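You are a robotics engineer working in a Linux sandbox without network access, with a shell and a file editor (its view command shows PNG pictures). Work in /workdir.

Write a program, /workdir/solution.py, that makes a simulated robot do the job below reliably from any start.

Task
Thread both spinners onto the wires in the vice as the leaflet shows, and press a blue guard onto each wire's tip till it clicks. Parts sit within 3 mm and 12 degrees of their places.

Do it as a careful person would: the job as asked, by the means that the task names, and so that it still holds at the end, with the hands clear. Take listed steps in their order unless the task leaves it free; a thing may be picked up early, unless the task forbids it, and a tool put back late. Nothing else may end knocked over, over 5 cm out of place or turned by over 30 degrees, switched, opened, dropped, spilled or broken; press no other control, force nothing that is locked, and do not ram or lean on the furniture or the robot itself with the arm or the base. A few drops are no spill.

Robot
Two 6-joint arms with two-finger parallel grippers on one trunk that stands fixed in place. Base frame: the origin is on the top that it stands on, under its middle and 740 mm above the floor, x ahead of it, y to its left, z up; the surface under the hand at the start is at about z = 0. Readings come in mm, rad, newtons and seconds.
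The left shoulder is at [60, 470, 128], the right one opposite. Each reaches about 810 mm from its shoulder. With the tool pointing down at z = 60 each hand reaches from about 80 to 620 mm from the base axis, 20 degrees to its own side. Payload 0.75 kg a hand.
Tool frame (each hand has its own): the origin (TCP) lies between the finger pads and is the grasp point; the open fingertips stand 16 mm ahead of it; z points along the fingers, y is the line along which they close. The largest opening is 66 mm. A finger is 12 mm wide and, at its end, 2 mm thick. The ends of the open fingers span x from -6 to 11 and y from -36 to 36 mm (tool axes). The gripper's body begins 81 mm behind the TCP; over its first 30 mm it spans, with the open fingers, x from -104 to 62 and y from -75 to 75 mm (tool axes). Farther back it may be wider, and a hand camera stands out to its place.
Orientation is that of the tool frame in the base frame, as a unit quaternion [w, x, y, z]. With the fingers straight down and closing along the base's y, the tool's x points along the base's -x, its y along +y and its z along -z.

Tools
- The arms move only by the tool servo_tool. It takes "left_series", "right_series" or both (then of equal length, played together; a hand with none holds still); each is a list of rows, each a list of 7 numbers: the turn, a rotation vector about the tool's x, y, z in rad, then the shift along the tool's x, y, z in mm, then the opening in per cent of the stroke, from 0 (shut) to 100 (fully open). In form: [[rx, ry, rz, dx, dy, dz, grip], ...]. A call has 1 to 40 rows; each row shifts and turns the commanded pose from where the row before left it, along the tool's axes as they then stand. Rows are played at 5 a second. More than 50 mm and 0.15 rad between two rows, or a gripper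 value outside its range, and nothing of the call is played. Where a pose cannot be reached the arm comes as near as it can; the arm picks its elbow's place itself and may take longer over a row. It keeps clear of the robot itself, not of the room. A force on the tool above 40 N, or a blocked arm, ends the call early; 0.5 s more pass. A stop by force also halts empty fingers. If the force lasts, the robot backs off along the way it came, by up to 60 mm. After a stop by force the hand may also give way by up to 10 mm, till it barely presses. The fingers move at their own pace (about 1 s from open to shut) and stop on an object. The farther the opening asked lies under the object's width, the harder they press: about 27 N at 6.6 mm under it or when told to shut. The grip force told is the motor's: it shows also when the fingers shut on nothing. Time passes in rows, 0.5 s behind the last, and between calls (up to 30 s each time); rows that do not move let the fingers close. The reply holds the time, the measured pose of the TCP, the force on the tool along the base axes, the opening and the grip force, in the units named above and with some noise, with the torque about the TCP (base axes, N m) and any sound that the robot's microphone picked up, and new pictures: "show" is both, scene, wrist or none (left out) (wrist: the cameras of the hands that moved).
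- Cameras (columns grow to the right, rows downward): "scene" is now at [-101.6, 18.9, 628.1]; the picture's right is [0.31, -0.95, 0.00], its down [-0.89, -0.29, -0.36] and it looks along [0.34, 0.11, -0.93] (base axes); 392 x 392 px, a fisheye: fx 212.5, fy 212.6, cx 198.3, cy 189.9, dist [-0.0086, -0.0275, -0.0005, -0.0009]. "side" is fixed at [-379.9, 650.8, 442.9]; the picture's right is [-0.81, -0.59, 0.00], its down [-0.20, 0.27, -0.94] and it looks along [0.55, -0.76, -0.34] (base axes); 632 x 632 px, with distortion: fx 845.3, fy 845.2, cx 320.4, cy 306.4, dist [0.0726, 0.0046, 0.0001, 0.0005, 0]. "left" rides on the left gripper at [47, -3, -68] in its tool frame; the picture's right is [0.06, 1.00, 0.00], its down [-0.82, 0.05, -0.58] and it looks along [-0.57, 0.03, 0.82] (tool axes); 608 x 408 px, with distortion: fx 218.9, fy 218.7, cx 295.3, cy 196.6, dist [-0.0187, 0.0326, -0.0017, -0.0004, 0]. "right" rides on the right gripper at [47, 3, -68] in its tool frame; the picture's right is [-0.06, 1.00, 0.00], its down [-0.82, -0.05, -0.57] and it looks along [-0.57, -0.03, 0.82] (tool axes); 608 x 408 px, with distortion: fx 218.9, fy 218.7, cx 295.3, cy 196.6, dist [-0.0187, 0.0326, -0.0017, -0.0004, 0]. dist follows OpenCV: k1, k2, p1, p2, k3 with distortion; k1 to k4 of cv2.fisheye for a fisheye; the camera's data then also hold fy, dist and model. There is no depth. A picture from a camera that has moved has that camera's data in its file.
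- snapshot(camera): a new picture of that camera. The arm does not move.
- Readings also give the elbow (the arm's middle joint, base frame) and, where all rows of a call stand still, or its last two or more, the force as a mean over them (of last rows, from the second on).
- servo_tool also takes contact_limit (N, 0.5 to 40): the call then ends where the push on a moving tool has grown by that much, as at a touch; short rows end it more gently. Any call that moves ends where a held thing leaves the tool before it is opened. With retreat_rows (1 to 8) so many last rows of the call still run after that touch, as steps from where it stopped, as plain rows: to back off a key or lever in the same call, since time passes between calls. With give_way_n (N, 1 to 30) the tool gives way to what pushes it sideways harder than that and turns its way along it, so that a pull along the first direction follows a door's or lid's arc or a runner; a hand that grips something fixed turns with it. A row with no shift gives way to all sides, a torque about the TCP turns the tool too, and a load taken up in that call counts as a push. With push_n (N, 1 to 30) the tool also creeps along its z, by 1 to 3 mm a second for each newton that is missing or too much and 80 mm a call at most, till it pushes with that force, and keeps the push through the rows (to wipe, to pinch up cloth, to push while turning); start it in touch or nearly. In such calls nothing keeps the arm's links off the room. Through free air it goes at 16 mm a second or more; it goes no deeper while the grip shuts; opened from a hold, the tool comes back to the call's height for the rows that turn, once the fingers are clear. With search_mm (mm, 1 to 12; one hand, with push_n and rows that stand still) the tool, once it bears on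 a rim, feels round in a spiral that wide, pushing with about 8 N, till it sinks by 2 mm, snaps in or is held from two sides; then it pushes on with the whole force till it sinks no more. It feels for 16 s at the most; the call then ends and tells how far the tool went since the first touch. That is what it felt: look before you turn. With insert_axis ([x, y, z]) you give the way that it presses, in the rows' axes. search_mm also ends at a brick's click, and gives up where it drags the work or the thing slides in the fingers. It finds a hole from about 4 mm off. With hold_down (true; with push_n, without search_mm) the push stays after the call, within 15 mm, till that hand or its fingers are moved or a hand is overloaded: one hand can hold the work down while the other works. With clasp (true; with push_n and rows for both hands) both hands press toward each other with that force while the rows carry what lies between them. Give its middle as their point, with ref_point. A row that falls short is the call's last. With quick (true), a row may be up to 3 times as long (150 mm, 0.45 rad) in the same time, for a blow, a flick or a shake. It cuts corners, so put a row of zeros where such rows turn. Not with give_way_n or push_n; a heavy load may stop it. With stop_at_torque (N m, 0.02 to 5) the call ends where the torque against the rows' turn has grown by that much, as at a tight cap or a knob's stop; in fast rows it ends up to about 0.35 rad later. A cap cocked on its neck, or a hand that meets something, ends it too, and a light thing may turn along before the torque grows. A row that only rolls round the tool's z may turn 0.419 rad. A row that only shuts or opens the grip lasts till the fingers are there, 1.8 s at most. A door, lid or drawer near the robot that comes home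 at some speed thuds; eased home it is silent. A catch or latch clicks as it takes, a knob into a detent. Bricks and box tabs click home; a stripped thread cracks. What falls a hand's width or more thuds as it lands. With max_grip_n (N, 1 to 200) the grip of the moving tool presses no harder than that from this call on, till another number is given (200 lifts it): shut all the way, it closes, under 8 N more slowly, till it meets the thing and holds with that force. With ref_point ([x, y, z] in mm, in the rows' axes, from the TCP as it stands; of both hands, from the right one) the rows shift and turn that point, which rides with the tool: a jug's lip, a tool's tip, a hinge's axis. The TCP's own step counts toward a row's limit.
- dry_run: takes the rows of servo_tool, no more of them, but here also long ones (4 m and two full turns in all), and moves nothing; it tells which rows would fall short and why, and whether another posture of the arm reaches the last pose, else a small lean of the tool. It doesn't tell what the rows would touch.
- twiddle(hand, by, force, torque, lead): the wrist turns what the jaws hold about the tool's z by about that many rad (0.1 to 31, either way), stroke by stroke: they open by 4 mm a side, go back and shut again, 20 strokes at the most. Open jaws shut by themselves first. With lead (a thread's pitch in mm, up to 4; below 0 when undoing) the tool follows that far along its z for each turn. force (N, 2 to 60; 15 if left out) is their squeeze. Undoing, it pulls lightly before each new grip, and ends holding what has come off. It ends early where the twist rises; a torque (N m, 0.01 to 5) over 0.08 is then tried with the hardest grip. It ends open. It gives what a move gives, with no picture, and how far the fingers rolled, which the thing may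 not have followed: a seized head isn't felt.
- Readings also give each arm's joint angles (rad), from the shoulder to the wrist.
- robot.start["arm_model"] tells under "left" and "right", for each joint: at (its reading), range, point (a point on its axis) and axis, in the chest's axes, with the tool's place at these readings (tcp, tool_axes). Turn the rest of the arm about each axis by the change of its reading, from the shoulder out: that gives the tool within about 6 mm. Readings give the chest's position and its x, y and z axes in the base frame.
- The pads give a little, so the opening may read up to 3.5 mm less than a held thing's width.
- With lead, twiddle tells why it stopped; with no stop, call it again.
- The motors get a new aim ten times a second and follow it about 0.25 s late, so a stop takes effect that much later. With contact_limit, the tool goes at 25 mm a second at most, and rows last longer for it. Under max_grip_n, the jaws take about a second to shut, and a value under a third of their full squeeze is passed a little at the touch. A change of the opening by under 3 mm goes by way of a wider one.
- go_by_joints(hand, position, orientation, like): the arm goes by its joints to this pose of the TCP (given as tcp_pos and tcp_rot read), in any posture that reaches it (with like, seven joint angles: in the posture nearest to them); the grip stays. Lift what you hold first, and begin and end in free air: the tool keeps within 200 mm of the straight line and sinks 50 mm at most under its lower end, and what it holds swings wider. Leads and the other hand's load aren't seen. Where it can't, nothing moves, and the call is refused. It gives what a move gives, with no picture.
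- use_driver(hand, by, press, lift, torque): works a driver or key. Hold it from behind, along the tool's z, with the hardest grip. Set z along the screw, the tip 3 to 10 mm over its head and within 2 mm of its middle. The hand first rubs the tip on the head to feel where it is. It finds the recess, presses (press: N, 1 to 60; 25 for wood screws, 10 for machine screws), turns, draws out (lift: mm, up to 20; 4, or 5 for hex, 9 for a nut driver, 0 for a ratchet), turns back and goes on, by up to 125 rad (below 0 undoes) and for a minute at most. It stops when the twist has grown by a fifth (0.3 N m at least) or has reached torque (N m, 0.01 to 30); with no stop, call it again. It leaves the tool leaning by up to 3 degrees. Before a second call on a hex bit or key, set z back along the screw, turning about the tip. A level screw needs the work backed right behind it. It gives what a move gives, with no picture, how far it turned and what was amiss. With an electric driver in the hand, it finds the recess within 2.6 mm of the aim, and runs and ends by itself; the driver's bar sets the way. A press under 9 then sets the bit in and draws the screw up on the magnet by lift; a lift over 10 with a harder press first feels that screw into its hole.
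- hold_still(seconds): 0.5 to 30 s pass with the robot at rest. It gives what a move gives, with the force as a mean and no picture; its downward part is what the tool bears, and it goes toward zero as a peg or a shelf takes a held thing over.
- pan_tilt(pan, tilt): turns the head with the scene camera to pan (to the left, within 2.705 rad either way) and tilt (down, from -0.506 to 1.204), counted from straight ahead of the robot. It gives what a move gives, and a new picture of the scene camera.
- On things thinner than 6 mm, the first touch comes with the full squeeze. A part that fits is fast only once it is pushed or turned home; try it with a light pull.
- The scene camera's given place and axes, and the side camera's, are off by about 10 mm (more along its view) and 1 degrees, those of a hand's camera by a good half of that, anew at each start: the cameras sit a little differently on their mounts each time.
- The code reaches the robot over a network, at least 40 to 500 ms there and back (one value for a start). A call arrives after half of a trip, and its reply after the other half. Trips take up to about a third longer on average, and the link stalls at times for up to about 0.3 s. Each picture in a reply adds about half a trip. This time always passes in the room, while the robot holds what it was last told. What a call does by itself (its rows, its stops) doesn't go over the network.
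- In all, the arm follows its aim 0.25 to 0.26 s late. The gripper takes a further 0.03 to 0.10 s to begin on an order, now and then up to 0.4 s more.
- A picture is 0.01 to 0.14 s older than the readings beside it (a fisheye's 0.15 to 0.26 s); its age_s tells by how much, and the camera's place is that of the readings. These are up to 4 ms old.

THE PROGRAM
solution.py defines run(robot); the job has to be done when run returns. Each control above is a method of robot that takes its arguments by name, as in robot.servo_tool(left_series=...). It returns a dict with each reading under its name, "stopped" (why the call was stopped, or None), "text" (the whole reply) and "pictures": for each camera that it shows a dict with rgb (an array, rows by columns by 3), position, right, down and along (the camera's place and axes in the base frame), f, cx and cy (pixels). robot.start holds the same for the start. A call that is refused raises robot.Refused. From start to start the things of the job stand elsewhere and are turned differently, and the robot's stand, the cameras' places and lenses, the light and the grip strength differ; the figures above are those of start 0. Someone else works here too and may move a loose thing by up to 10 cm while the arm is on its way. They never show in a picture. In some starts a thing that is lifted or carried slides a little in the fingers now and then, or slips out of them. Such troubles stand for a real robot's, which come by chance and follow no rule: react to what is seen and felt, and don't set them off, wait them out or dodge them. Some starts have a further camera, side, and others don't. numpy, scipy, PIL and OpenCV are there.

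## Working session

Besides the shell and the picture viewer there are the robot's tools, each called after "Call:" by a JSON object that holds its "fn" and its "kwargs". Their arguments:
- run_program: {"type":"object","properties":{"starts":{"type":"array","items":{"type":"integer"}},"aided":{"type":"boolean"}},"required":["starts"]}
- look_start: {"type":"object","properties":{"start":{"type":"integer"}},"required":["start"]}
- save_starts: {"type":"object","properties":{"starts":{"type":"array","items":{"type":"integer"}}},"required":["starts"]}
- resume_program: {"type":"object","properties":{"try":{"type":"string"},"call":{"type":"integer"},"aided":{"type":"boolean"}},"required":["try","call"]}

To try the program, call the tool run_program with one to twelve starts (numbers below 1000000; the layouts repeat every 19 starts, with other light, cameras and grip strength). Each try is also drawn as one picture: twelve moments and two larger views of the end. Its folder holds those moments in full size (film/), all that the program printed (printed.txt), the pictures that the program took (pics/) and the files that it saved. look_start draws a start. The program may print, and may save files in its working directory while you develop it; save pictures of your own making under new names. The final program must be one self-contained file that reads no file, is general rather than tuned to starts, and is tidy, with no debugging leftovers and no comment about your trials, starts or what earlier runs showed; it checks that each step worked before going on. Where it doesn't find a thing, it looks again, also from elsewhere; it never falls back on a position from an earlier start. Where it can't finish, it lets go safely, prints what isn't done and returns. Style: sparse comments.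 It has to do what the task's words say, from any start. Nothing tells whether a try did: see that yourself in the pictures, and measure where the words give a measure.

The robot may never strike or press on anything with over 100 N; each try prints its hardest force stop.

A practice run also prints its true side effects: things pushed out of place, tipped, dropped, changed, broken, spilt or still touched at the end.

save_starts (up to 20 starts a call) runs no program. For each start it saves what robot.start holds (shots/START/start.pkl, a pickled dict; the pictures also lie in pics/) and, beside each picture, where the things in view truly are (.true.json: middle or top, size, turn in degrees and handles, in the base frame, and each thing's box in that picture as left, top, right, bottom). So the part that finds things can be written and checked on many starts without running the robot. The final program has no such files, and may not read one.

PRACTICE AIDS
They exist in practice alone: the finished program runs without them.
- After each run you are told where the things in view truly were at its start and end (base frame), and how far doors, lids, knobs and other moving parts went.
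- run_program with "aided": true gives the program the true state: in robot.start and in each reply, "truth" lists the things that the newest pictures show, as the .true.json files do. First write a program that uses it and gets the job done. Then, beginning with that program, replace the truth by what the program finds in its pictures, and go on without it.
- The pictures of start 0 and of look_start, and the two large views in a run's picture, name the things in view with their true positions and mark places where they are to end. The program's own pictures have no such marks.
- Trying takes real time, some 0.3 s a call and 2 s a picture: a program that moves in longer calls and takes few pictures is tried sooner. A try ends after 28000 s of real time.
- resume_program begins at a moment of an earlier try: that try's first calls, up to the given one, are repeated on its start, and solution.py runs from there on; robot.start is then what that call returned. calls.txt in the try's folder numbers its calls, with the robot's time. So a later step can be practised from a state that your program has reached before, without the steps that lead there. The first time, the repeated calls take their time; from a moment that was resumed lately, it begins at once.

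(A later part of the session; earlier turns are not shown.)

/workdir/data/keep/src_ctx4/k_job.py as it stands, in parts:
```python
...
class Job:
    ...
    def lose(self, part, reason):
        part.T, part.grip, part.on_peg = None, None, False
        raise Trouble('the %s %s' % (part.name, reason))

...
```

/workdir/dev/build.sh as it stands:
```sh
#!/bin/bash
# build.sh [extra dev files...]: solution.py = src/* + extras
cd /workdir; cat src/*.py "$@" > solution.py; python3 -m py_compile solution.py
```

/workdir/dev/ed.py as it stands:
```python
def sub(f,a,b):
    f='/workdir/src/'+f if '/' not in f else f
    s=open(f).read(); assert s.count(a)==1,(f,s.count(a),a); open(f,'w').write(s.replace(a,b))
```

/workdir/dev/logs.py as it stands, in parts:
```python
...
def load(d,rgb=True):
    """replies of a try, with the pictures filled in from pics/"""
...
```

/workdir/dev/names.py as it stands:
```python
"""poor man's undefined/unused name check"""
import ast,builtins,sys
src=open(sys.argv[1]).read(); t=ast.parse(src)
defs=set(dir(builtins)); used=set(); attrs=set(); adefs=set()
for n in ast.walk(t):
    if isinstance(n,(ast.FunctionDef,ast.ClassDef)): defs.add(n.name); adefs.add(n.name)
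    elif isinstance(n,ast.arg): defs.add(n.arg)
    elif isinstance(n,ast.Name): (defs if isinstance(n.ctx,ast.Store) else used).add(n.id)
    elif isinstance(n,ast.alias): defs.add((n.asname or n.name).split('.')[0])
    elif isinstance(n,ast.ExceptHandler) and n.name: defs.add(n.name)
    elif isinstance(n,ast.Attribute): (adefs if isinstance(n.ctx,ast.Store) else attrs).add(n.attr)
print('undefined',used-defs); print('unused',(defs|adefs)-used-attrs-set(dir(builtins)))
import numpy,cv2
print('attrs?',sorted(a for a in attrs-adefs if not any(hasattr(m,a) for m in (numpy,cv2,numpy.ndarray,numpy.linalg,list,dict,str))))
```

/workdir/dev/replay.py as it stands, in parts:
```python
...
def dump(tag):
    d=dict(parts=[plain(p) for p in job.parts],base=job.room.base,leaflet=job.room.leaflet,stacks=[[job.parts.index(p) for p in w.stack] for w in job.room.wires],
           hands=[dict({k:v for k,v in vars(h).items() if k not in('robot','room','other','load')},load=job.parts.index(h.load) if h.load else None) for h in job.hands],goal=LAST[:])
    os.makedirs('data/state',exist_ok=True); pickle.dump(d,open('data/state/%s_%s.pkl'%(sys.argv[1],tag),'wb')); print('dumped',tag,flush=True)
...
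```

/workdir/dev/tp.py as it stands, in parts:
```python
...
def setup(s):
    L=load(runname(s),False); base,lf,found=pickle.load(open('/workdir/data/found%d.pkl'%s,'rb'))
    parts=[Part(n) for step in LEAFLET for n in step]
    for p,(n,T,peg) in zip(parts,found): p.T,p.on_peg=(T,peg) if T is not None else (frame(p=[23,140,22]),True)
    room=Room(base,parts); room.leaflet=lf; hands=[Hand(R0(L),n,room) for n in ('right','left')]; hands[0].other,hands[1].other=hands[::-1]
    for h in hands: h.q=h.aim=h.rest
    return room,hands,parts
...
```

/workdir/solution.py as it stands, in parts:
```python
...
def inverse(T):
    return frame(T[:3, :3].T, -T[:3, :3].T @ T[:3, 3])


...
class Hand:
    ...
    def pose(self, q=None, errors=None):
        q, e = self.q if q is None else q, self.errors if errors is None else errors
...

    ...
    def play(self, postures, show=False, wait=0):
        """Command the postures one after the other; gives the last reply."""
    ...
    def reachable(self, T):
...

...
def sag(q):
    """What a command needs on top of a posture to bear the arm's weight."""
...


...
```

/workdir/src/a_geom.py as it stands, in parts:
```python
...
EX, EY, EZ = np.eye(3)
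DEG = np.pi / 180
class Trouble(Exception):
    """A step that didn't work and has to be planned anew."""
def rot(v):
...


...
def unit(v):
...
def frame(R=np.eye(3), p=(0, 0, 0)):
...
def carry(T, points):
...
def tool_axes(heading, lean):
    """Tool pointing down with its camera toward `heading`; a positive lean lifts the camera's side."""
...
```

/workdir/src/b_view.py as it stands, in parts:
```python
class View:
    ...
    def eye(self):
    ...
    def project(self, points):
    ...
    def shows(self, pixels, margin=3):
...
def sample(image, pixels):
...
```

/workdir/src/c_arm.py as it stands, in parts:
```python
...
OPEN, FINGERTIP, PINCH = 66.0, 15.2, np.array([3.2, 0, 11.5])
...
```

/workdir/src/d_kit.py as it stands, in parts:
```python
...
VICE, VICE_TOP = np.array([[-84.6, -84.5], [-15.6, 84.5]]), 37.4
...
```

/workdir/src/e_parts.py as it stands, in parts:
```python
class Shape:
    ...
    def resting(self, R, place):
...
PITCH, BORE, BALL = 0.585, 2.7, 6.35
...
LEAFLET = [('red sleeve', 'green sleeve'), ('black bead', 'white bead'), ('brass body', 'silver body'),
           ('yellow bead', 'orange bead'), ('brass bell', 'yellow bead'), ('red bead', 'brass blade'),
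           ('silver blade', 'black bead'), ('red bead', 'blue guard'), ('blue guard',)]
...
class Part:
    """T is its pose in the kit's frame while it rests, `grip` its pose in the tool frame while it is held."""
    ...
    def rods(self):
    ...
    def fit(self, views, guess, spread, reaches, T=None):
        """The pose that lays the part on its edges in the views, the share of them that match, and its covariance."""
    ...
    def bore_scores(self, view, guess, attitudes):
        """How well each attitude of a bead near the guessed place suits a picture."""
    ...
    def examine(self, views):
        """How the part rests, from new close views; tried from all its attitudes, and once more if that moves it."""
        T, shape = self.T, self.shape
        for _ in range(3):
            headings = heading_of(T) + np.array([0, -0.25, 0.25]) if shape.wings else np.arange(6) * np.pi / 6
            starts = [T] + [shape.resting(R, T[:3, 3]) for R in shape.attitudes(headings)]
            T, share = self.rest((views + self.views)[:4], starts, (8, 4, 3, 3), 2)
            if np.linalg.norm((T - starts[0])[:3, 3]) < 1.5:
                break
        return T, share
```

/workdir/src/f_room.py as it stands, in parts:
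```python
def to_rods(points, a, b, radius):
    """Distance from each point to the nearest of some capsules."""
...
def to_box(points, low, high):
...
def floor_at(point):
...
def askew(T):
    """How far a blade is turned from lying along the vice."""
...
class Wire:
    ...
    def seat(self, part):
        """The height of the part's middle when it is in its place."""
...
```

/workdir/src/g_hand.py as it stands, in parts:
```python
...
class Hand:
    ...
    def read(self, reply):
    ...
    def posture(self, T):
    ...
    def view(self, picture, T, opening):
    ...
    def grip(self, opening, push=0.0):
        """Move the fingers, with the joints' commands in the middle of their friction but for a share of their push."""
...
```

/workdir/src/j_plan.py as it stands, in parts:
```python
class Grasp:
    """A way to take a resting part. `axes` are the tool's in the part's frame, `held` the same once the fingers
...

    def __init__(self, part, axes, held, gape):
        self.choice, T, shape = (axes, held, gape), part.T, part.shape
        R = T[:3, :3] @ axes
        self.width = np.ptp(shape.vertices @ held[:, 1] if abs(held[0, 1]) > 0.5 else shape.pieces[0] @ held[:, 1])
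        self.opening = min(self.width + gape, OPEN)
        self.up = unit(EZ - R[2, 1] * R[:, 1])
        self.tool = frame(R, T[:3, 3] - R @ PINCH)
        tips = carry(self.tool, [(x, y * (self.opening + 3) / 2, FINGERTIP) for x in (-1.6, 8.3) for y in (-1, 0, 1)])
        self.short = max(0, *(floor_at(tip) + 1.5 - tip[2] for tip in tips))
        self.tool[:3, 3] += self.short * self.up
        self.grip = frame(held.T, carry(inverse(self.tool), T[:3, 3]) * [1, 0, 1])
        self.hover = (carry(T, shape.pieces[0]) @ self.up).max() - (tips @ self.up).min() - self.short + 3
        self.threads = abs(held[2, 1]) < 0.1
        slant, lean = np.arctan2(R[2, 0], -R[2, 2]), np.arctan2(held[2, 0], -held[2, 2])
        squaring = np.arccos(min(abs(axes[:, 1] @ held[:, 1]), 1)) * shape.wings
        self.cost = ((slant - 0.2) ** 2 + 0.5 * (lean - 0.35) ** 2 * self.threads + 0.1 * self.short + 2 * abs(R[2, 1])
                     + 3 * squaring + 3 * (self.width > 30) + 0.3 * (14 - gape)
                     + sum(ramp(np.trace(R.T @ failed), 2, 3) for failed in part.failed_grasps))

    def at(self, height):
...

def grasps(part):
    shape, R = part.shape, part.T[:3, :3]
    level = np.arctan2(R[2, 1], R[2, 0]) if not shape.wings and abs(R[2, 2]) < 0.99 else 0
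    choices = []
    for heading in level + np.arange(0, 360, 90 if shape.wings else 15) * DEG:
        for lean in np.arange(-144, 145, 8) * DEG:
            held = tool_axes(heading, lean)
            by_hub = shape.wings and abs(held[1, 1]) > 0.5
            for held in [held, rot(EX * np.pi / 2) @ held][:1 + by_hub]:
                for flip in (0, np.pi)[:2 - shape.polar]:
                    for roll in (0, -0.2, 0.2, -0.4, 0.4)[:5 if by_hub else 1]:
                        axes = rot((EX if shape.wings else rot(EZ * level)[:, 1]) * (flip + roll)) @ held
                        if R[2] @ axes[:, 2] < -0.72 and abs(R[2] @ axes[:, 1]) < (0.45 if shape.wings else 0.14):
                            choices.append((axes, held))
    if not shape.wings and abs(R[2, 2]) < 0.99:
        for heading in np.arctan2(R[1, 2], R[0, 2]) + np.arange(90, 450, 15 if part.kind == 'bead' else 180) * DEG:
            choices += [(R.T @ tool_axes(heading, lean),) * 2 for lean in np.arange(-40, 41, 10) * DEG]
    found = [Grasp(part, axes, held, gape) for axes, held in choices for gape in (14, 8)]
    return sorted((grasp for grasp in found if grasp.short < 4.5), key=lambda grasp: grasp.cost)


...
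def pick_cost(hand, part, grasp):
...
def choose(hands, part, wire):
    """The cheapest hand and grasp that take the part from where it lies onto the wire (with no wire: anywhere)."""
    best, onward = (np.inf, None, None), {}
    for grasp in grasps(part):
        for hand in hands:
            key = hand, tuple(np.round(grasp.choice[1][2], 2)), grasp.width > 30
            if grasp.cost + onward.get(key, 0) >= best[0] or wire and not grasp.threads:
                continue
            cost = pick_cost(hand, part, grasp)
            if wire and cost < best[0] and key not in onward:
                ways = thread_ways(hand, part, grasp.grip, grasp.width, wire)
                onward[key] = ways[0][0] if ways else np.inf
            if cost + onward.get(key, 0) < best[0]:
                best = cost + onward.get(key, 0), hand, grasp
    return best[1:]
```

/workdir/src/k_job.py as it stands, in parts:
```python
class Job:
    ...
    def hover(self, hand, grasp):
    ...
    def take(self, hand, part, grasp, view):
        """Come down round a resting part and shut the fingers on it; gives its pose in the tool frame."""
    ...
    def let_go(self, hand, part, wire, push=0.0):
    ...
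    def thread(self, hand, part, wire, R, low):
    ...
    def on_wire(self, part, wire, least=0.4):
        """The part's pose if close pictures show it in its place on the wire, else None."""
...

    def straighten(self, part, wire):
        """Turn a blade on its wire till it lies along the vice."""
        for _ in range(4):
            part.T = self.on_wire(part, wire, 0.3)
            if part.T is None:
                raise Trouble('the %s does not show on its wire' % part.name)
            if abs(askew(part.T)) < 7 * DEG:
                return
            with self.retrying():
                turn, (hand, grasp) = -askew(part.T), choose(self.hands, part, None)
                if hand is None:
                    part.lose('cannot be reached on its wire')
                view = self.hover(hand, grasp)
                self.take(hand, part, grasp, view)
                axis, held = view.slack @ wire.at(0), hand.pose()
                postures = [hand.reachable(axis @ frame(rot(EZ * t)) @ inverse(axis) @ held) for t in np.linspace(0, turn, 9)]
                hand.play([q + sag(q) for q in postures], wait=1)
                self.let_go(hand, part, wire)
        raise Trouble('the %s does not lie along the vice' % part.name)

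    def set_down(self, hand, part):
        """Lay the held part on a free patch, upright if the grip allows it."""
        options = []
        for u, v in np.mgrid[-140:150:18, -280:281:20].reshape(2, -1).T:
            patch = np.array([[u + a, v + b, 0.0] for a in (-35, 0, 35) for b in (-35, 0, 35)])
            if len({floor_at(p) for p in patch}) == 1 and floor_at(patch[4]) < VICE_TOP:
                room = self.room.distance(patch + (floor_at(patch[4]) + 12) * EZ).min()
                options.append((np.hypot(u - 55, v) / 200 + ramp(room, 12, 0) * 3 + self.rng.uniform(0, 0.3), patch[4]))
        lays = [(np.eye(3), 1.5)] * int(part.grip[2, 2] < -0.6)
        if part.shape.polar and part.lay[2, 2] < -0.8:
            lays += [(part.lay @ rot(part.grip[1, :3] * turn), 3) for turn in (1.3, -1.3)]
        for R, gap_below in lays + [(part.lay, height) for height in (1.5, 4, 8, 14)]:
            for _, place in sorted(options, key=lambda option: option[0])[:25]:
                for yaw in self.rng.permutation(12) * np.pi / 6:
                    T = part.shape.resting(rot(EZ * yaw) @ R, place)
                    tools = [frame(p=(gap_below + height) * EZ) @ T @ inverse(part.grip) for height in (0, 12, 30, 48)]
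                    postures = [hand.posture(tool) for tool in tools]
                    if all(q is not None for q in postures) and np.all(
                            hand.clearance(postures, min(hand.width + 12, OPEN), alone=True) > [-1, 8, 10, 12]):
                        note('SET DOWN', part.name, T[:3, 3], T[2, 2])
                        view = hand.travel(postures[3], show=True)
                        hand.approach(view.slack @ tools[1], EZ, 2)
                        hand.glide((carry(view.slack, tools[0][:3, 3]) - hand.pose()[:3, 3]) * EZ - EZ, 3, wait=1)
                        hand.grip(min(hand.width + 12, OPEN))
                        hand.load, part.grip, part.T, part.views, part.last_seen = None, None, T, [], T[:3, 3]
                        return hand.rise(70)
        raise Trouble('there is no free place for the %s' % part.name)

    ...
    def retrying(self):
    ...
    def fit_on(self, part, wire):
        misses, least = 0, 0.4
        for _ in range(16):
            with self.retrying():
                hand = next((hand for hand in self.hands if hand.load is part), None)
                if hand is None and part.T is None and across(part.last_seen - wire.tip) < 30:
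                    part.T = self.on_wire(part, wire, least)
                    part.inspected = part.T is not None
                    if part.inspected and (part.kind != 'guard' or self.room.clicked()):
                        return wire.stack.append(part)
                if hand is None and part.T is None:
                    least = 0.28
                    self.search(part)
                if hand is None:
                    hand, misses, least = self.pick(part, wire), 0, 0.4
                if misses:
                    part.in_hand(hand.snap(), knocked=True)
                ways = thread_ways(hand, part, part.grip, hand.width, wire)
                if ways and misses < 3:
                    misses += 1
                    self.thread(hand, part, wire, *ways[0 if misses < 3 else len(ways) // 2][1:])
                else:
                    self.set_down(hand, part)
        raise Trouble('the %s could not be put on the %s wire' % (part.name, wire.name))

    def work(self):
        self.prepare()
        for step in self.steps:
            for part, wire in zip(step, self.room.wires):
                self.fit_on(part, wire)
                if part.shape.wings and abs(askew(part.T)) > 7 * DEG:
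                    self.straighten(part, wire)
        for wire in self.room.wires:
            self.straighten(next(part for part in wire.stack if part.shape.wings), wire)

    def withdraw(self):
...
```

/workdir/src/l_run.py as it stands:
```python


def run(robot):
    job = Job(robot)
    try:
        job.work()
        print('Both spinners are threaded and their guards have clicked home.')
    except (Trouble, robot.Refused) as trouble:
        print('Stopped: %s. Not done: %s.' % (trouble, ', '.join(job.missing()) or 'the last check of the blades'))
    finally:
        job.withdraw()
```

View /workdir/v/a.png

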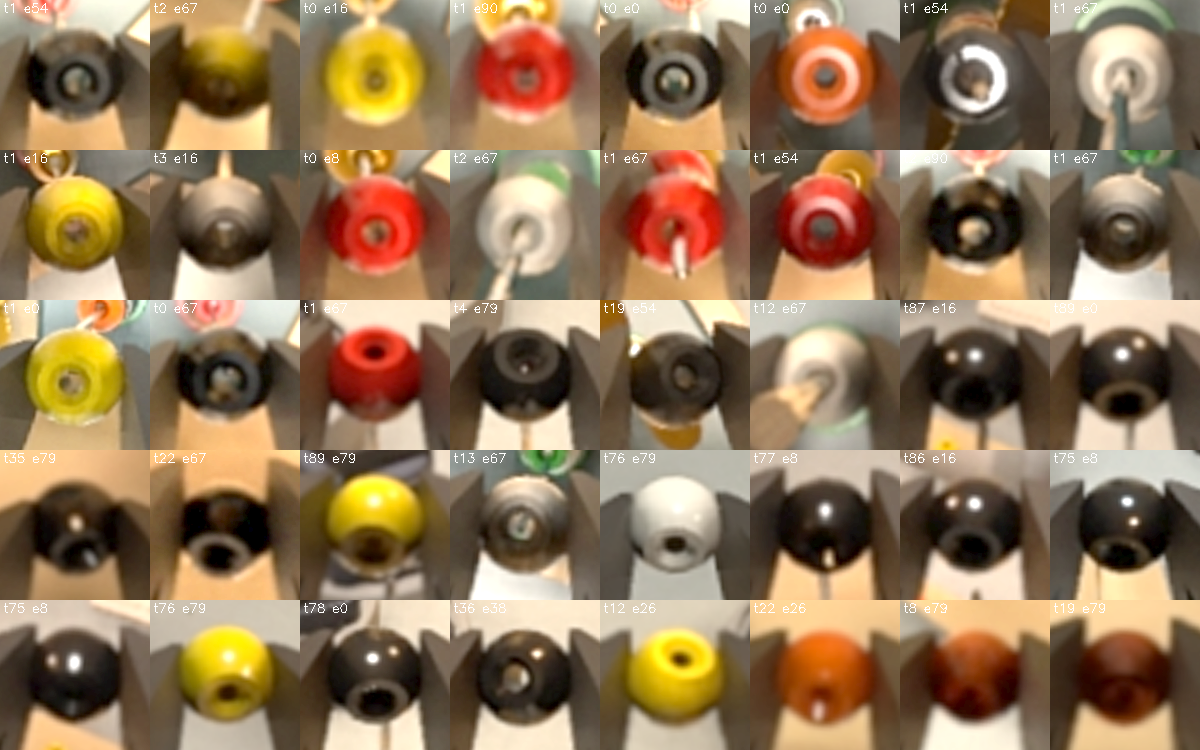

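```bash
cd /workdir; export OMP_NUM_THREADS=1 OPENBLAS_NUM_THREADS=1; cat > dev/be8.py <<'E'
from dev.be7 import *
import dev.h as hh
def shading(view, middle, bores, rad=5.3, extra=(), sig=.5, log=False, pw=1, face_r=3.9, hole_r=3.2, nh=2):
    sight_line = unit(view.eye - middle)
    side = unit(np.cross(sight_line, view.T[:3, 0]))
    axes, grid = np.array([side, np.cross(sight_line, side), sight_line]), np.linspace(-8, 8, 49)
    x, y = np.meshgrid(grid, grid)
    ball = np.dstack([x, y, np.sqrt(np.maximum(BALL ** 2 - x * x - y * y, 0))])
    ground = [wave(k * np.arctan2(y, x)) for k in range(nh) for wave in (np.cos, np.sin)]
    blur = np.exp(-.5 * (grid[::2, None] - grid) ** 2/sig**2); blur/=blur[12].sum()
    pixels = view.project(middle + ball[::2, ::2, :2] @ axes[:2])
    used = (np.hypot(x, y)[::2, ::2] < rad) & view.shows(pixels)
    colours, scores = sample(view.rgb, pixels)[used] + 12, np.zeros(len(bores))
    weight = 1 / colours.mean(1, keepdims=True)
    if log: colours=np.log(colours); weight=weight*0+1
    for i, bore in enumerate(bores @ axes.T if used.sum() > 100 else []):
        bore = bore * np.copysign(1, bore[2])
        height = ball @ bore
        face, floor = (np.linalg.norm(ball - ((height - z) / max(bore[2], 1e-3))[..., None] * EZ - z * bore, axis=2) for z in (5, 3.5))
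        body, hole = (ball[..., 2] > 0) & np.where(height > 5, face < 3.9, height > -5), (height > 5) & (face < hole_r)
        normal = np.where(height > 5, bore[:, None, None], ball.transpose(2, 0, 1) / BALL); nx,ny,nz=normal
        ex=[]
        if 'face' in extra: ex+=[body*(height>5)]
        if 'cone' in extra: ex+=[hole*(x-5*bore[0])/3,hole*(y-5*bore[1])/3]
        if 'sq' in extra: ex+=[body*nx*ny,body*(nx*nx-ny*ny),body*nz*nz]
        if 'thru' in extra: ex+=[hole&(floor<1.75)&(np.linalg.norm(ball - ((height +3.5) / max(bore[2], 1e-3))[..., None] * EZ + 3.5 * bore, axis=2)<1.75)]
        terms = blur @ np.array([body, *(body * normal), hole, hole & (floor < 1.75), x / 6, y / 6, *(~body * ground),*ex]) @ blur.T
        rim = terms[0] * (1 - terms[0])
        terms[6:8] *= rim
        A = np.vstack([terms[:, used], rim[used]]).T * weight
        factors = np.linalg.solve(A.T @ A + 0.01 * weight.mean() ** 2 * np.eye(A.shape[1]), A.T @ (colours * weight))
        scores[i] = -np.log((np.abs(colours * weight - A @ factors)**pw).mean())/pw
    return scores
H=[d for d in H if d['truth']['p'][2]>185 or d['run'][:3]=='021'][::2]
def job(a):
    d=H[a[0]]; p=Part(d['load'][0]); p.grip=d['load'][1]; v=mk(d); v.hidden[:]=0; kw=dict(a[1]); c=(d['tool']@p.grip)[:3,3]
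    if kw.pop('own',0): return shading(v,c,np.array(RS)[:,:,2],**kw)
    hh.bead_shading=lambda *b:shading(*b,**kw); return p.bore_scores(v,c,RS)
if __name__=='__main__':
    from multiprocessing import Pool
    cv2.setNumThreads(1)
    for kw in eval(sys.argv[1]):
        G=Pool(2).map(job,[(i,kw) for i in range(len(H))]); o=str(kw)+'\n    '; pickle.dump((H,G),open('data/heldg.pkl','wb'))
        for black in (0,1):
            for lo,hi in ((0,6),(6,50),(50,91)):
                S=[(d,s) for d,s in zip(H,G) if lo<=tt(d)<hi and ('black' in d['load'][0])==black]
                e=np.array([abs(tl[np.argmax(s)]-tt(d)) for d,s in S]); o+='%s%d: %d/%d m%.0f | '%('cb'[black],lo,(e>15).sum(),len(e),np.median(e))
        print(o,flush=True)
E
time python3 -m dev.be8 "[{},dict(extra=('face','cone')),dict(extra=('face','cone','sq'),log=True),dict(extra=('face','cone','sq'),log=True,sig=.35),dict(extra=('face','cone','sq'),log=True,rad=5.8),dict(extra=('face','cone','sq'),log=True,hole_r=2.7),dict(extra=('face','cone','sq'),log=True,own=1)]"
```

```text
{}
    c0: 11/31 m8 | c6: 4/10 m10 | c50: 3/25 m5 | b0: 2/12 m6 | b6: 2/6 m4 | b50: 31/35 m72 | 
{'extra': ('face', 'cone')}
    c0: 10/31 m8 | c6: 3/10 m5 | c50: 0/25 m4 | b0: 4/12 m7 | b6: 1/6 m3 | b50: 19/35 m55 | 
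{'extra': ('face', 'cone', 'sq'), 'log': True}
    c0: 4/31 m4 | c6: 0/10 m4 | c50: 4/25 m6 | b0: 1/12 m6 | b6: 1/6 m4 | b50: 15/35 m8 | 
{'extra': ('face', 'cone', 'sq'), 'log': True, 'sig': 0.35}
    c0: 4/31 m6 | c6: 0/10 m6 | c50: 3/25 m5 | b0: 1/12 m7 | b6: 1/6 m4 | b50: 13/35 m8 | 
{'extra': ('face', 'cone', 'sq'), 'log': True, 'rad': 5.8}
    c0: 4/31 m4 | c6: 0/10 m5 | c50: 2/25 m5 | b0: 2/12 m7 | b6: 1/6 m4 | b50: 11/35 m8 | 
{'extra': ('face', 'cone', 'sq'), 'log': True, 'hole_r': 2.7}
    c0: 5/31 m7 | c6: 0/10 m6 | c50: 6/25 m5 | b0: 1/12 m6 | b6: 1/6 m4 | b50: 14/35 m6 | 
{'extra': ('face', 'cone', 'sq'), 'log': True, 'own': 1}
    c0: 4/31 m6 | c6: 0/10 m6 | c50: 5/25 m7 | b0: 1/12 m6 | b6: 1/6 m4 | b50: 13/35 m10 | 
real	1m44.891s
user	3m9.489s
sys	0m3.923s
```

```bash
cd /workdir; export OMP_NUM_THREADS=1 OPENBLAS_NUM_THREADS=1; python3 - <<'E'
import sys; sys.path.insert(0,'dev')
from ed import sub
f='/workdir/dev/be8.py'
sub(f,"nh=2):","nh=2, irls=0, c0=.05):")
sub(f,"        scores[i] = -np.log((np","""        if irls:
            t=colours*weight
            for _ in range(irls):
                r=np.abs(t-A@factors).mean(1,keepdims=True); w=1/(1+(r/c0)**2)
                factors=np.linalg.solve(A.T@(A*w)+0.01*weight.mean()**2*w.mean()*np.eye(A.shape[1]),A.T@(t*w))
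            scores[i]=-.5*np.log(c0**2+np.abs(t-A@factors).mean(1)**2).mean(); continue
        scores[i] = -np.log((np""")
sub(f,"if __name__=='__main__':","""Bs=pickle.load(open('data/beadf.pkl','rb'))[0]
def job2(a):
    d=Bs[a[0]]; hh.bead_shading=lambda *b:shading(*b,**a[1]); return sum(Part(d['name']).bore_scores(mk(w),d['truth']['p'],RS) for w in d['views'])
if __name__=='__main__':""")
sub(f,"        print(o,flush=True)","""        G=Pool(2).map(job2,[(i,kw) for i in range(len(Bs))]); mg=np.sort([s[abs(tl-tt(d))<20].max()-s[abs(tl-tt(d))>=30].max() for d,s in zip(Bs,G)])
        print(o,mg[:7],flush=True)""")
E
time python3 -m dev.be8 "[dict(extra=('face','cone','sq'),log=True,rad=5.8,irls=2,c0=.03),dict(extra=('face','cone'),log=True,rad=5.8,irls=2,c0=.03),dict(extra=('face','cone','sq'),rad=5.8,irls=2,c0=.03),dict(extra=('face','cone','sq'),rad=6.9,irls=2,c0=.03,nh=4),dict(extra=('face','cone'),rad=6.9,irls=2,c0=.03,nh=4),dict(extra=('face','cone','sq'),log=True,rad=5.8,irls=2,c0=.015,sig=.4)]"
```

```text
{'extra': ('face', 'cone', 'sq'), 'log': True, 'rad': 5.8, 'irls': 2, 'c0': 0.03}
    c0: 5/31 m7 | c6: 2/10 m6 | c50: 4/25 m7 | b0: 1/12 m7 | b6: 1/6 m4 | b50: 8/35 m6 |  [-0.19 -0.17 -0.02 -0.02 -0.02  0.02  0.05]
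{'extra': ('face', 'cone'), 'log': True, 'rad': 5.8, 'irls': 2, 'c0': 0.03}
    c0: 14/31 m15 | c6: 2/10 m5 | c50: 3/25 m7 | b0: 5/12 m14 | b6: 2/6 m3 | b50: 10/35 m6 |  [-0.15 -0.07  0.01  0.04  0.05  0.06  0.16]
{'extra': ('face', 'cone', 'sq'), 'rad': 5.8, 'irls': 2, 'c0': 0.03}
    c0: 4/31 m7 | c6: 1/10 m4 | c50: 0/25 m4 | b0: 3/12 m7 | b6: 2/6 m4 | b50: 10/35 m7 |  [-0.11  0.    0.03  0.04  0.04  0.06  0.17]
{'extra': ('face', 'cone', 'sq'), 'rad': 6.9, 'irls': 2, 'c0': 0.03, 'nh': 4}
    c0: 8/31 m7 | c6: 3/10 m6 | c50: 0/25 m4 | b0: 5/12 m8 | b6: 2/6 m4 | b50: 15/35 m9 |  [-0.12 -0.07 -0.    0.03  0.04  0.11  0.14]
{'extra': ('face', 'cone'), 'rad': 6.9, 'irls': 2, 'c0': 0.03, 'nh': 4}
    c0: 23/31 m54 | c6: 5/10 m24 | c50: 0/25 m4 | b0: 9/12 m54 | b6: 3/6 m15 | b50: 27/35 m67 |  [-0.11 -0.07  0.03  0.11  0.12  0.12  0.19]
{'extra': ('face', 'cone', 'sq'), 'log': True, 'rad': 5.8, 'irls': 2, 'c0': 0.015, 'sig': 0.4}
    c0: 5/31 m7 | c6: 3/10 m6 | c50: 4/25 m5 | b0: 1/12 m7 | b6: 1/6 m4 | b50: 10/35 m7 |  [-0.21 -0.16  0.01  0.01  0.03  0.03  0.09]
real	3m19.111s
user	6m6.020s
sys	0m5.932s
```

```bash
cd /workdir; export OMP_NUM_THREADS=1 OPENBLAS_NUM_THREADS=1
python3 - <<'E'
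import sys; sys.path.insert(0,'dev')
from ed import sub
sub('e_parts.py','''        T, shape = self.T, self.shape
        for _ in range(3):
            headings''','''        T, shape = self.T, self.shape
        if self.kind == 'bead':
            middle = self.fit(views, shape.resting(np.eye(3), T[:3, 3]), [3, 3, 1, 0.01, 0.01, 0.01], (10, 8, 4, 3))[0][:3, 3]
            attitudes = [np.eye(3)] + [rot(EZ * h * DEG) @ rot(EY * t * DEG) for t in (25, 52, 66, 79, 90) for h in range(0, 360, 12)]
            scores = sum((self.bore_scores(view, middle, attitudes) for view in views), np.eye(len(attitudes))[0] / 10)
            return self.fit(views, shape.resting(attitudes[np.argmax(scores)], middle), [1.5, 1.5, 0.7, 0.01, 0.01, 0.01], (4, 3))[:2]
        for _ in range(3):
            headings''')
E
cat > dev/be6.py <<'E'
from dev.ti import *
B=pickle.load(open('data/beads.pkl','rb'))
def job(d):
    p=Part(d['name']); p.T=frame(p=d['truth']['p']+np.random.default_rng(d['n']).normal(0,[1.5,1.5,.5])); T,s=p.examine([mk(w) for w in d['views']])
    return '%s t%d e%d d%.1f s%.2f'%(d['name'][:3],d['truth']['tilt'],np.degrees(np.arccos(T[2,2].clip(-1,1))),np.linalg.norm(T[:3,3]-d['truth']['p']),s)
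if __name__=='__main__':
    from multiprocessing import Pool
    cv2.setNumThreads(1); print(' | '.join(Pool(2).map(job,B)))
E
time python3 -m dev.be6; cat dev/tsd.py; ls data/state
```

```text
bla t0 e0 d1.0 s0.73 | bla t0 e0 d1.2 s0.63 | bla t0 e0 d0.6 s0.57 | bla t0 e24 d0.6 s0.65 | yel t180 e0 d1.3 s0.57 | yel t180 e0 d0.9 s0.52 | yel t180 e0 d1.5 s0.58 | yel t54 e65 d1.0 s0.51 | ora t10 e0 d0.5 s0.76 | ora t10 e0 d0.8 s0.76 | ora t10 e0 d0.8 s0.76 | ora t10 e0 d0.7 s0.76 | ora t10 e0 d0.7 s0.79 | ora t10 e24 d0.6 s0.69 | ora t10 e24 d0.5 s0.65 | ora t10 e0 d0.7 s0.78 | ora t10 e0 d1.0 s0.77 | ora t10 e0 d0.5 s0.76 | ora t10 e0 d0.3 s0.73 | ora t10 e25 d0.7 s0.62 | ora t10 e0 d0.6 s0.72 | ora t10 e0 d0.4 s0.66 | ora t10 e0 d0.8 s0.79 | bla t79 e0 d0.4 s0.73 | whi t180 e0 d1.0 s0.64 | whi t180 e0 d0.7 s0.65 | yel t0 e0 d0.5 s0.74 | yel t0 e0 d1.2 s0.72 | bla t0 e0 d0.8 s0.71 | bla t0 e24 d0.7 s0.72 | bla t0 e0 d0.8 s0.73 | bla t0 e0 d0.3 s0.70 | yel t101 e78 d0.6 s0.58 | yel t0 e0 d1.0 s0.49 | yel t0 e0 d1.2 s0.58 | red t79 e78 d0.8 s0.68 | bla t0 e0 d0.6 s0.66 | bla t0 e0 d0.7 s0.72 | bla t54 e52 d0.9 s0.65 | bla t101 e78 d0.5 s0.68 | yel t79 e78 d0.7 s0.68 | ora t0 e0 d1.0 s0.70 | ora t0 e0 d0.6 s0.63 | ora t0 e0 d1.0 s0.66 | ora t0 e0 d1.5 s0.61
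"""planner test: parts in odd attitudes -> relocation chain"""
from dev.tp import *
class Stop(Exception): pass
def chain(a):
    s,name,k=a; room,hands,parts=setup(s); rng=np.random.default_rng(k); p=next(p for p in parts if p.name==name); i=parts.index(p); wire=room.wires[i%2]
    for j,o in enumerate(parts[:i]): w=room.wires[j%2]; o.T=w.at(w.seat(o),rot(EZ*np.pi/2)); o.on_peg=False; w.stack.append(o)
    atts=p.shape.attitudes([rng.uniform(0,6.28)]); R=atts[k%len(atts)]; p.on_peg=False
    while True:
        place=np.array([rng.uniform(-180,150),rng.uniform(-380,380),0]); p.T=None
        if room.distance(place+[0,0,floor_at(place)+14])>13 and len({floor_at(place+d*20) for d in (EX,-EX,EY,-EY)})==1: break
    p.T=p.shape.resting(R,place); job=Job(None); job.room,job.hands=room,hands; out='%d %s @%s tilt%d:'%(s,name,place[:2].round(),np.degrees(np.arccos(p.T[2,2]))); t0=time.time()
    for _ in range(4):
        h,g=choose(hands,p,wire)
        if h: return out+' thread %s lean %d  %.0fs'%(h.name,np.degrees(np.arctan2(g.choice[1][2,0],-g.choice[1][2,2])),time.time()-t0)
        h,g=choose(hands,p,None)
        if not h: return out+' NO GRASP'
        p.grip=g.grip; p.lay=(g.tool@p.grip)[:3,:3]; p.T=None; h.load=p; h.width=g.width-1; h.opening=0
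        class V: slack=np.eye(4)
        h.travel=lambda *a,**k:V; h.approach=h.glide=h.grip=h.rise=lambda *a,**k:None
        try: job.set_down(h,p)
        except Trouble as e: return out+' '+str(e)
        out+=' moved(%s tilt%d)'%(p.T[:2,3].round(),np.degrees(np.arccos(np.clip(p.T[2,2],-1,1))))
        if p.T[2,2]<.99 and p.shape.polar: p.T=p.shape.resting(rot(EZ*np.arctan2(p.T[1,2],p.T[0,2]))@rot(EY*1.75),p.T[:3,3])
    return out+' LOOP'
if __name__=='__main__':
    from multiprocessing import Pool
    jobs=[(s,n,k+7*s) for s in (3,8,13) for n,c in (('brass bell',4),('blue guard',4),('silver blade',4),('red bead',4),('brass body',2)) for k in range(c)]
    for o in Pool(2).imap(chain,jobs): print(o)
019_start64_269.pkl
019_start67_276.pkl
019_start68_333.pkl
019_start68_335.pkl
real	0m19.874s
user	0m36.237s
sys	0m0.496s
```

```bash
cd /workdir; export OMP_NUM_THREADS=1 OPENBLAS_NUM_THREADS=1; python3 - <<'E'
import sys; sys.path.insert(0,'dev')
from ed import sub
sub('e_parts.py','for t in (25, 52, 66, 79, 90)','for t in (52, 66, 79, 90)')
sub('e_parts.py','[0] / 10)','[0] / 20)')
E
python3 -m dev.be6 | tr '|' '\n' | awk '{t=substr($2,2); e=substr($3,2); if(t>90)t=180-t; d=t-e; if(d<0)d=-d; if(d>11)print}'; cat dev/tp.py; grep -n "TROUBLE" runs/021_start102/notes.txt | cut -c1-120 | head -40
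```

```text
 yel t180 e0 d1.3 s0.57 
 yel t180 e0 d0.9 s0.52 
 yel t180 e0 d1.5 s0.58 
 ora t10 e52 d0.8 s0.60 
 whi t180 e0 d1.0 s0.64 
 whi t180 e0 d0.7 s0.65 
 yel t101 e78 d0.6 s0.58 
 bla t101 e78 d0.5 s0.68 
from dev.sv import *
import dev.h
dev.h.note=lambda *a:None
class R0:
    def __init__(s,L): s.start=L[0]
def setup(s):
    L=load(runname(s),False); base,lf,found=pickle.load(open('/workdir/data/found%d.pkl'%s,'rb'))
    parts=[Part(n) for step in LEAFLET for n in step]
    for p,(n,T,peg) in zip(parts,found): p.T,p.on_peg=(T,peg) if T is not None else (frame(p=[23,140,22]),True)
    room=Room(base,parts); room.leaflet=lf; hands=[Hand(R0(L),n,room) for n in ('right','left')]; hands[0].other,hands[1].other=hands[::-1]
    for h in hands: h.q=h.aim=h.rest
    return room,hands,parts
def one(s):
    room,hands,parts=setup(s); t0=time.time(); out='%d: '%s
    for i,p in enumerate(parts):
        wire=room.wires[i%2]; h,g=choose(hands,p,wire); c=pick_cost(h,p,g) if h else 0
        if h is None: out+='NONE(%s %s any:%s) '%(p.name,p.T[:3,3].round(),choose(hands,p,None)[0] is not None)
        else:
            w=thread_ways(h,p,g.grip,g.width,wire)[0]
            out+='%s%d/%.0f%s '%(h.name[0],round(np.degrees(np.arctan2(g.choice[1][2,0],-g.choice[1][2,2]))),w[2]-wire.seat(p),'' if c<1.5 else '(%s %.1f)'%(p.kind,c))
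        p.T=wire.at(wire.seat(p)); wire.stack.append(p)
    return out+'%.0fs'%(time.time()-t0)
if __name__=='__main__':
    from multiprocessing import Pool
    for o in Pool(2).imap(one,[int(a) for a in sys.argv[1:]] or SS): print(o)
35:61 t203 TROUBLE the green sleeve is no longer where it was
125:155 t488 TROUBLE the silver body is no longer where it was
224:289 t917 TROUBLE dropped the yellow bead
251:320 t1029 TROUBLE the yellow bead missed the wire
265:329 t1050 TROUBLE the yellow bead missed the wire
278:339 t1081 TROUBLE the yellow bead missed the wire
312:370 t1164 TROUBLE the yellow bead missed the wire
325:380 t1194 TROUBLE the yellow bead missed the wire
340:390 t1223 TROUBLE the yellow bead missed the wire
369:420 t1311 TROUBLE the yellow bead missed the wire
383:429 t1331 TROUBLE the yellow bead missed the wire
386:432 t1337 TROUBLE there is no free place for the yellow bead
393:441 t1367 TROUBLE the yellow bead is no longer where it was
498:548 t1708 TROUBLE out of reach of the right arm
507:561 t1738 TROUBLE out of reach of the right arm
515:573 t1767 TROUBLE out of reach of the right arm
524:587 t1795 TROUBLE out of reach of the right arm
```

```bash
cd /workdir; export OMP_NUM_THREADS=1 OPENBLAS_NUM_THREADS=1; python3 - <<'E'
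import sys; sys.path.insert(0,'dev')
from ed import sub
f='j_plan.py'
sub(f,'''    def __init__(self, part, axes, held, gape):
        self.choice, T, shape = (axes, held, gape), part.T, part.shape''','''    def __init__(self, part, axes, held, gape, aside):
        self.choice, T, shape = (axes, held, gape, aside), part.T, part.shape''')
sub(f,"T[:3, 3] - R @ PINCH)","T[:3, 3] - R @ (PINCH + aside * EX))")
sub(f,"+ 0.3 * (14 - gape)\n","+ 0.3 * (14 - gape) + abs(aside)\n")
sub(f,"def grasps(part):","def grasps(part, asides):")
sub(f,"found = [Grasp(part, axes, held, gape) for axes, held in choices for gape in (14, 8)]","found = [Grasp(part, axes, held, gape, aside) for axes, held in choices for gape in (14, 8) for aside in asides]")
sub(f,"for grasp in grasps(part):","for grasp in grasps(part, (0,) if wire else (0, -3, 3)):")
E
cat > dev/tnv.py <<'E'
"""planner test: parts against the vice / collars / pegs"""
from dev.tp import *
def chain(a):
    s,name,k=a; room,hands,parts=setup(s); rng=np.random.default_rng(k+100*s); p=next(p for p in parts if p.name==name); i=parts.index(p); wire=room.wires[i%2]
    for j,o in enumerate(parts[:i]): w=room.wires[j%2]; o.T=w.at(w.seat(o),rot(EZ*np.pi/2)); o.on_peg=False; w.stack.append(o)
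    atts=p.shape.attitudes([rng.uniform(0,6.28)]); R=atts[rng.integers(len(atts))]; p.on_peg=False; p.T=None
    while True:
        place=np.array([rng.uniform(-115,15),rng.uniform(-115,115),0]); T=p.shape.resting(R,place); V=carry(T,p.shape.vertices); on=floor_at(place)>30
        d=min(to_rods(V,*room.rods([],False)).min(),9 if on else to_box(V[:,:2],*VICE).min())
        if .2<d<2 and (on==(k%3==0)) and (not on or (to_box(V[:,:2],*VICE)==0).mean()>.8): break
    p.T=T; out='%d %s @%s tilt%d:'%(s,name,T[:3,3].round(),np.degrees(np.arccos(p.T[2,2]))); t0=time.time()
    h,g=choose(hands,p,wire)
    if h: return out+' thread %.0fs'%(time.time()-t0)
    h,g=choose(hands,p,None)
    return out+(' move aside %d'%g.choice[3] if h else ' NO GRASP')+' %.0fs'%(time.time()-t0)
if __name__=='__main__':
    from multiprocessing import Pool
    jobs=[(s,n,k) for s in (3,8) for n,c in (('red bead',9),('green sleeve',3),('brass bell',3),('blue guard',3),('silver blade',3),('brass body',3)) for k in range(c)]
    for o in Pool(2).imap(chain,jobs): print(o)
E
time python3 -m dev.tnv
```

```text
3 red bead @[-66. -57.  45.] tilt134: move aside 0 2s
3 red bead @[ -8. -83.  14.] tilt0: thread 2s
3 red bead @[-9. 18. 15.] tilt134: move aside 3 3s
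3 red bead @[-34.  57.  45.] tilt134: move aside 0 3s
3 red bead @[-91. -36.  15.] tilt134: move aside 3 2s
3 red bead @[ -9. -82.  15.] tilt89: move aside 0 2s
3 red bead @[-53. -68.  43.] tilt0: thread 3s
3 red bead @[-30.  93.  15.] tilt45: move aside 3 3s
3 red bead @[-8. -8. 15.] tilt89: move aside 3 2s
3 green sleeve @[-43.  31.  43.] tilt89: move aside 3 3s
3 green sleeve @[-10. -87.  18.] tilt0: thread 1s
3 green sleeve @[-9. 18. 14.] tilt89: move aside 3 1s
3 brass bell @[-31. -56.  47.] tilt100: move aside 0 1s
3 brass bell @[ -5. -41.  16.] tilt0: thread 1s
3 brass bell @[-16. -93.  17.] tilt100: thread 1s
3 blue guard @[-64. -41.  45.] tilt100: move aside 0 1s
3 blue guard @[ -8. -83.  17.] tilt0: thread 1s
3 blue guard @[-16. -93.  16.] tilt100: thread 1s
3 silver blade @[-43.  31.  44.] tilt91: NO GRASP 6s
3 silver blade @[ -53. -101.   15.] tilt0: thread 1s
3 silver blade @[-9. 18. 15.] tilt91: move aside -3 2s
3 brass body @[-63.  63.  45.] tilt89: move aside 0 2s
3 brass body @[ -8. -83.  22.] tilt0: thread 1s
3 brass body @[-8. -6. 16.] tilt89: move aside 3 2s
8 red bead @[-41.  37.  45.] tilt89: move aside 3 12s
8 red bead @[-18. -92.  14.] tilt0: thread 1s
8 red bead @[ -9. -40.  15.] tilt89: move aside -3 4s
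8 red bead @[-67. -45.  45.] tilt134: move aside 0 3s
8 red bead @[ -9. -76.  15.] tilt45: move aside 0 2s
8 red bead @[ -9. -46.  14.] tilt0: move aside 3 4s
8 red bead @[-60.  34.  45.] tilt134: move aside 3 12s
8 red bead @[-16.  91.  15.] tilt89: thread 1s
8 red bead @[ -8. -78.  15.] tilt45: thread 1s
8 green sleeve @[-55.  30.  43.] tilt89: NO GRASP 4s
8 green sleeve @[-10. -74.  18.] tilt0: move aside 3 3s
8 green sleeve @[-5.  2. 14.] tilt89: thread 2s
8 brass bell @[-31. -47.  47.] tilt100: move aside 0 1s
8 brass bell @[-95.  82.  16.] tilt0: thread 1s
8 brass bell @[-92. -43.  17.] tilt100: move aside 3 1s
8 blue guard @[-69.  62.  45.] tilt100: move aside 0 2s
8 blue guard @[-18. -92.  17.] tilt0: thread 1s
8 blue guard @[-5.  2. 16.] tilt100: thread 1s
8 silver blade @[-49. -26.  46.] tilt34: thread 1s
8 silver blade @[ 7.  8. 15.] tilt0: thread 0s
8 silver blade @[-110.  -16.    8.] tilt34: NO GRASP 2s
8 brass body @[-33. -68.  45.] tilt89: thread 1s
8 brass body @[-8. 27. 22.] tilt0: move aside 3 3s
8 brass body @[-99. -84.  16.] tilt89: thread 1s
real	0m58.129s
user	1m50.227s
sys	0m0.815s
```

```bash
cd /workdir; export OMP_NUM_THREADS=1 OPENBLAS_NUM_THREADS=1; python3 - <<'E'
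import sys; sys.path.insert(0,'dev')
from ed import sub
f='j_plan.py'
s=open('src/'+f).read()
s+='''

def choose_turn(hands, part, goal):
    """The cheapest hand and grasp that suit a blade on its wire both as it lies and at the goal."""
    best, start = (np.inf, None, None), part.T
    for grasp in grasps(part, (0,)):
        for hand in hands:
            cost = pick_cost(hand, part, grasp) if 2 * grasp.cost < best[0] else np.inf
            if cost < best[0]:
                part.T = goal
                after = Grasp(part, *grasp.choice)
                cost, part.T = cost + pick_cost(hand, part, after), start
                if cost < best[0] and np.abs(hand.posture(after.tool) - hand.posture(grasp.tool)).max() < 2.5:
                    best = cost, hand, grasp
    return best[1:]
'''
open('src/'+f,'w').write(s)
f='k_job.py'
sub(f,'''                turn, (hand, grasp) = -askew(part.T), choose(self.hands, part, None)
                if hand is None:
                    part.lose('cannot be reached on its wire')
''','''                for turn in -askew(part.T) * np.array([1, 0.5, 0.25]):
                    hand, grasp = choose_turn(self.hands, part, part.T @ frame(rot(EZ * turn)))
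                    if hand:
                        break
                else:
                    raise Trouble('the %s cannot be reached on its wire' % part.name)
''')
sub(f,'''        for _ in range(4):
            part.T = self.on_wire(part, wire, 0.3)''','''        for _ in range(6):
            part.T = self.on_wire(part, wire, 0.3)''')
sub(f,'''        for R, gap_below in lays + [(part.lay, height) for height in (1.5, 4, 8, 14)]:''','''        hanging = tool_axes(0, 0.2) @ part.grip[:3, :3]
        for R, gap_below in lays + [(R, height) for height in (1.5, 4, 8, 14) for R in (part.lay, hanging)]:''')
sub(f,'''        for _ in range(16):''','''        for _ in range(28):''')
sub(f,'''                if ways and misses < 3:
                    misses += 1
                    self.thread(hand, part, wire, *ways[0 if misses < 3 else len(ways) // 2][1:])''','''                if ways and misses < (2 if part.kind == 'bead' else 3):
                    misses += 1
                    self.thread(hand, part, wire, *ways[0 if misses < 3 else len(ways) // 2][1:])''')
E
cat > dev/tst.py <<'E'
"""planner test: straightening"""
from dev.tp import *
def one(a):
    s,name,k=a; room,hands,parts=setup(s); p=next(p for p in parts if p.name==name); i=parts.index(p); out='%d %s %s: '%(s,name,'end' if k else 'now'); t0=time.time()
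    for j,o in enumerate(parts[:17 if k else i+1]): w=room.wires[j%2]; o.T=w.at(w.seat(o),rot(EZ*np.pi/2)); o.on_peg=False; w.stack.append(o)
    for a in (-85,-60,-35,-12,12,35,60,85):
        goal=p.T; p.T=goal@frame(rot(EZ*a*DEG))
        for f in (1,.5,.25,0):
            h,g=choose_turn(hands,p,p.T@frame(rot(-EZ*a*DEG*f)))
            if h: break
        out+='%d:%s '%(a,'%s%.2g/w%d'%(h.name[0],f,g.width) if h else 'NONE'); p.T=goal
    return out+'%.0fs'%(time.time()-t0)
if __name__=='__main__':
    from multiprocessing import Pool
    for o in Pool(2).imap(one,[(s,n,k) for s in (3,8,13,16) for n in ('brass blade','silver blade') for k in (0,1)]): print(o)
E
time python3 -m dev.tst
```

```text
3 brass blade now: -85:r1/w9 -60:r1/w9 -35:r1/w9 -12:r1/w9 12:r1/w9 35:r1/w9 60:r1/w9 85:r1/w9 3s
3 brass blade end: -85:r1/w48 -60:r1/w48 -35:r1/w48 -12:r1/w48 12:r1/w9 35:r1/w9 60:r1/w9 85:r1/w9 5s
3 silver blade now: -85:l1/w9 -60:r1/w9 -35:r1/w9 -12:l1/w9 12:l1/w9 35:l1/w9 60:l1/w9 85:r1/w9 2s
3 silver blade end: -85:l1/w9 -60:l1/w9 -35:l1/w9 -12:l1/w9 12:r1/w9 35:r1/w9 60:r1/w9 85:r1/w9 7s
8 brass blade now: -85:r1/w9 -60:r1/w9 -35:r1/w9 -12:r1/w9 12:r1/w9 35:r1/w9 60:r1/w9 85:r1/w9 2s
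8 brass blade end: -85:r1/w48 -60:r1/w48 -35:r1/w48 -12:r1/w48 12:r1/w9 35:r1/w9 60:r1/w9 85:r1/w9 6s
8 silver blade now: -85:l1/w9 -60:r1/w9 -35:r1/w9 -12:l1/w9 12:l1/w9 35:l1/w9 60:l1/w9 85:r1/w9 3s
8 silver blade end: -85:l1/w9 -60:l1/w9 -35:l1/w9 -12:l1/w9 12:r1/w9 35:r1/w9 60:r1/w9 85:r1/w9 6s
13 brass blade now: -85:r1/w9 -60:r1/w9 -35:r1/w9 -12:r1/w9 12:r1/w9 35:r1/w9 60:r1/w9 85:r1/w9 3s
13 brass blade end: -85:r1/w48 -60:r1/w48 -35:r1/w48 -12:r1/w9 12:r1/w9 35:r1/w9 60:r1/w9 85:r1/w9 5s
13 silver blade now: -85:r1/w9 -60:l1/w9 -35:l1/w9 -12:l1/w9 12:r1/w9 35:r1/w9 60:r1/w9 85:r1/w9 2s
13 silver blade end: -85:r1/w48 -60:l1/w9 -35:l1/w9 -12:l1/w9 12:r1/w9 35:r1/w9 60:r1/w9 85:r1/w48 7s
16 brass blade now: -85:r1/w9 -60:r1/w9 -35:r1/w9 -12:r1/w9 12:r1/w9 35:r1/w9 60:r1/w9 85:r1/w9 2s
16 brass blade end: -85:r1/w48 -60:r1/w48 -35:r1/w48 -12:r1/w48 12:r1/w9 35:r1/w9 60:r1/w9 85:r1/w9 5s
16 silver blade now: -85:l1/w9 -60:r1/w9 -35:r1/w9 -12:l1/w9 12:l1/w9 35:l1/w9 60:l1/w9 85:r1/w9 4s
16 silver blade end: -85:l1/w9 -60:l1/w9 -35:l1/w9 -12:l1/w9 12:r1/w9 35:r1/w9 60:r1/w9 85:r1/w9 5s
real	0m36.755s
user	1m6.827s
sys	0m0.139s
```

```bash
cd /workdir; export OMP_NUM_THREADS=1 OPENBLAS_NUM_THREADS=1; python3 - <<'E'
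s=open('src/k_job.py').read()
a=s.index("    def straighten("); b=s.index("    def set_down(")
s=s[:a]+'''    def twist(self, part, wire):
        for turn in -askew(part.T) * np.array([1, 0.5, 0.25]):
            hand, grasp = choose_turn(self.hands, part, part.T @ frame(rot(EZ * turn)))
            if hand:
                break
        else:
            raise Trouble('the %s cannot be reached on its wire' % part.name)
        view = self.hover(hand, grasp)
        self.take(hand, part, grasp, view)
        axis, held = view.slack @ wire.at(0), hand.pose()
        postures = [hand.reachable(axis @ frame(rot(EZ * t)) @ inverse(axis) @ held) for t in np.linspace(0, turn, 9)]
        hand.play([q + sag(q) for q in postures], wait=1)
        self.let_go(hand, part, wire)

    def straighten(self, part, wire):
        """Turn a blade on its wire till it is seen to lie along the vice; tells whether it does."""
        for _ in range(6):
            with self.retrying():
                part.T = self.on_wire(part, wire, 0.3)
                if part.T is None:
                    raise Trouble('the %s does not show on its wire' % part.name)
                if abs(askew(part.T)) < 7 * DEG:
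                    return True
                self.twist(part, wire)
        return False

'''+s[b:]
s=s.replace('''        for wire in self.room.wires:
            self.straighten(next(part for part in wire.stack if part.shape.wings), wire)
''','''        blades = [(part, wire) for wire in self.room.wires for part in wire.stack if part.shape.wings]
        crooked = [part.name for part, wire in blades if not self.straighten(part, wire)]
        if crooked:
            raise Trouble('the %s is not seen to lie along the vice' % ' and the '.join(crooked))
''')
open('src/k_job.py','w').write(s)
s=open('src/l_run.py').read()
s=s.replace("or 'the last check of the blades'","or 'setting the blades straight'")
open('src/l_run.py','w').write(s)
E
dev/build.sh dev/spy.py dev/x4.py; python3 dev/names.py solution.py; rm -rf data/keep/src_run022; cp -r src data/keep/src_run022; df -h /workdir | tail -1; du -sh runs
```

```text
undefined set()
unused {'__getattr__', 'time', '_', '__init__', 'os'}
attrs? ['as_matrix', 'as_quat', 'as_rotvec', 'default_rng', 'dirichlet', 'findall', 'flush', 'format_exc', 'from_matrix', 'from_quat', 'go_by_joints', 'integers', 'pan_tilt', 'permutation', 'servo_tool', 'uniform', 'write']
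/dev/vda        252G  4.3G   77G   6% /
2.4G	runs
```

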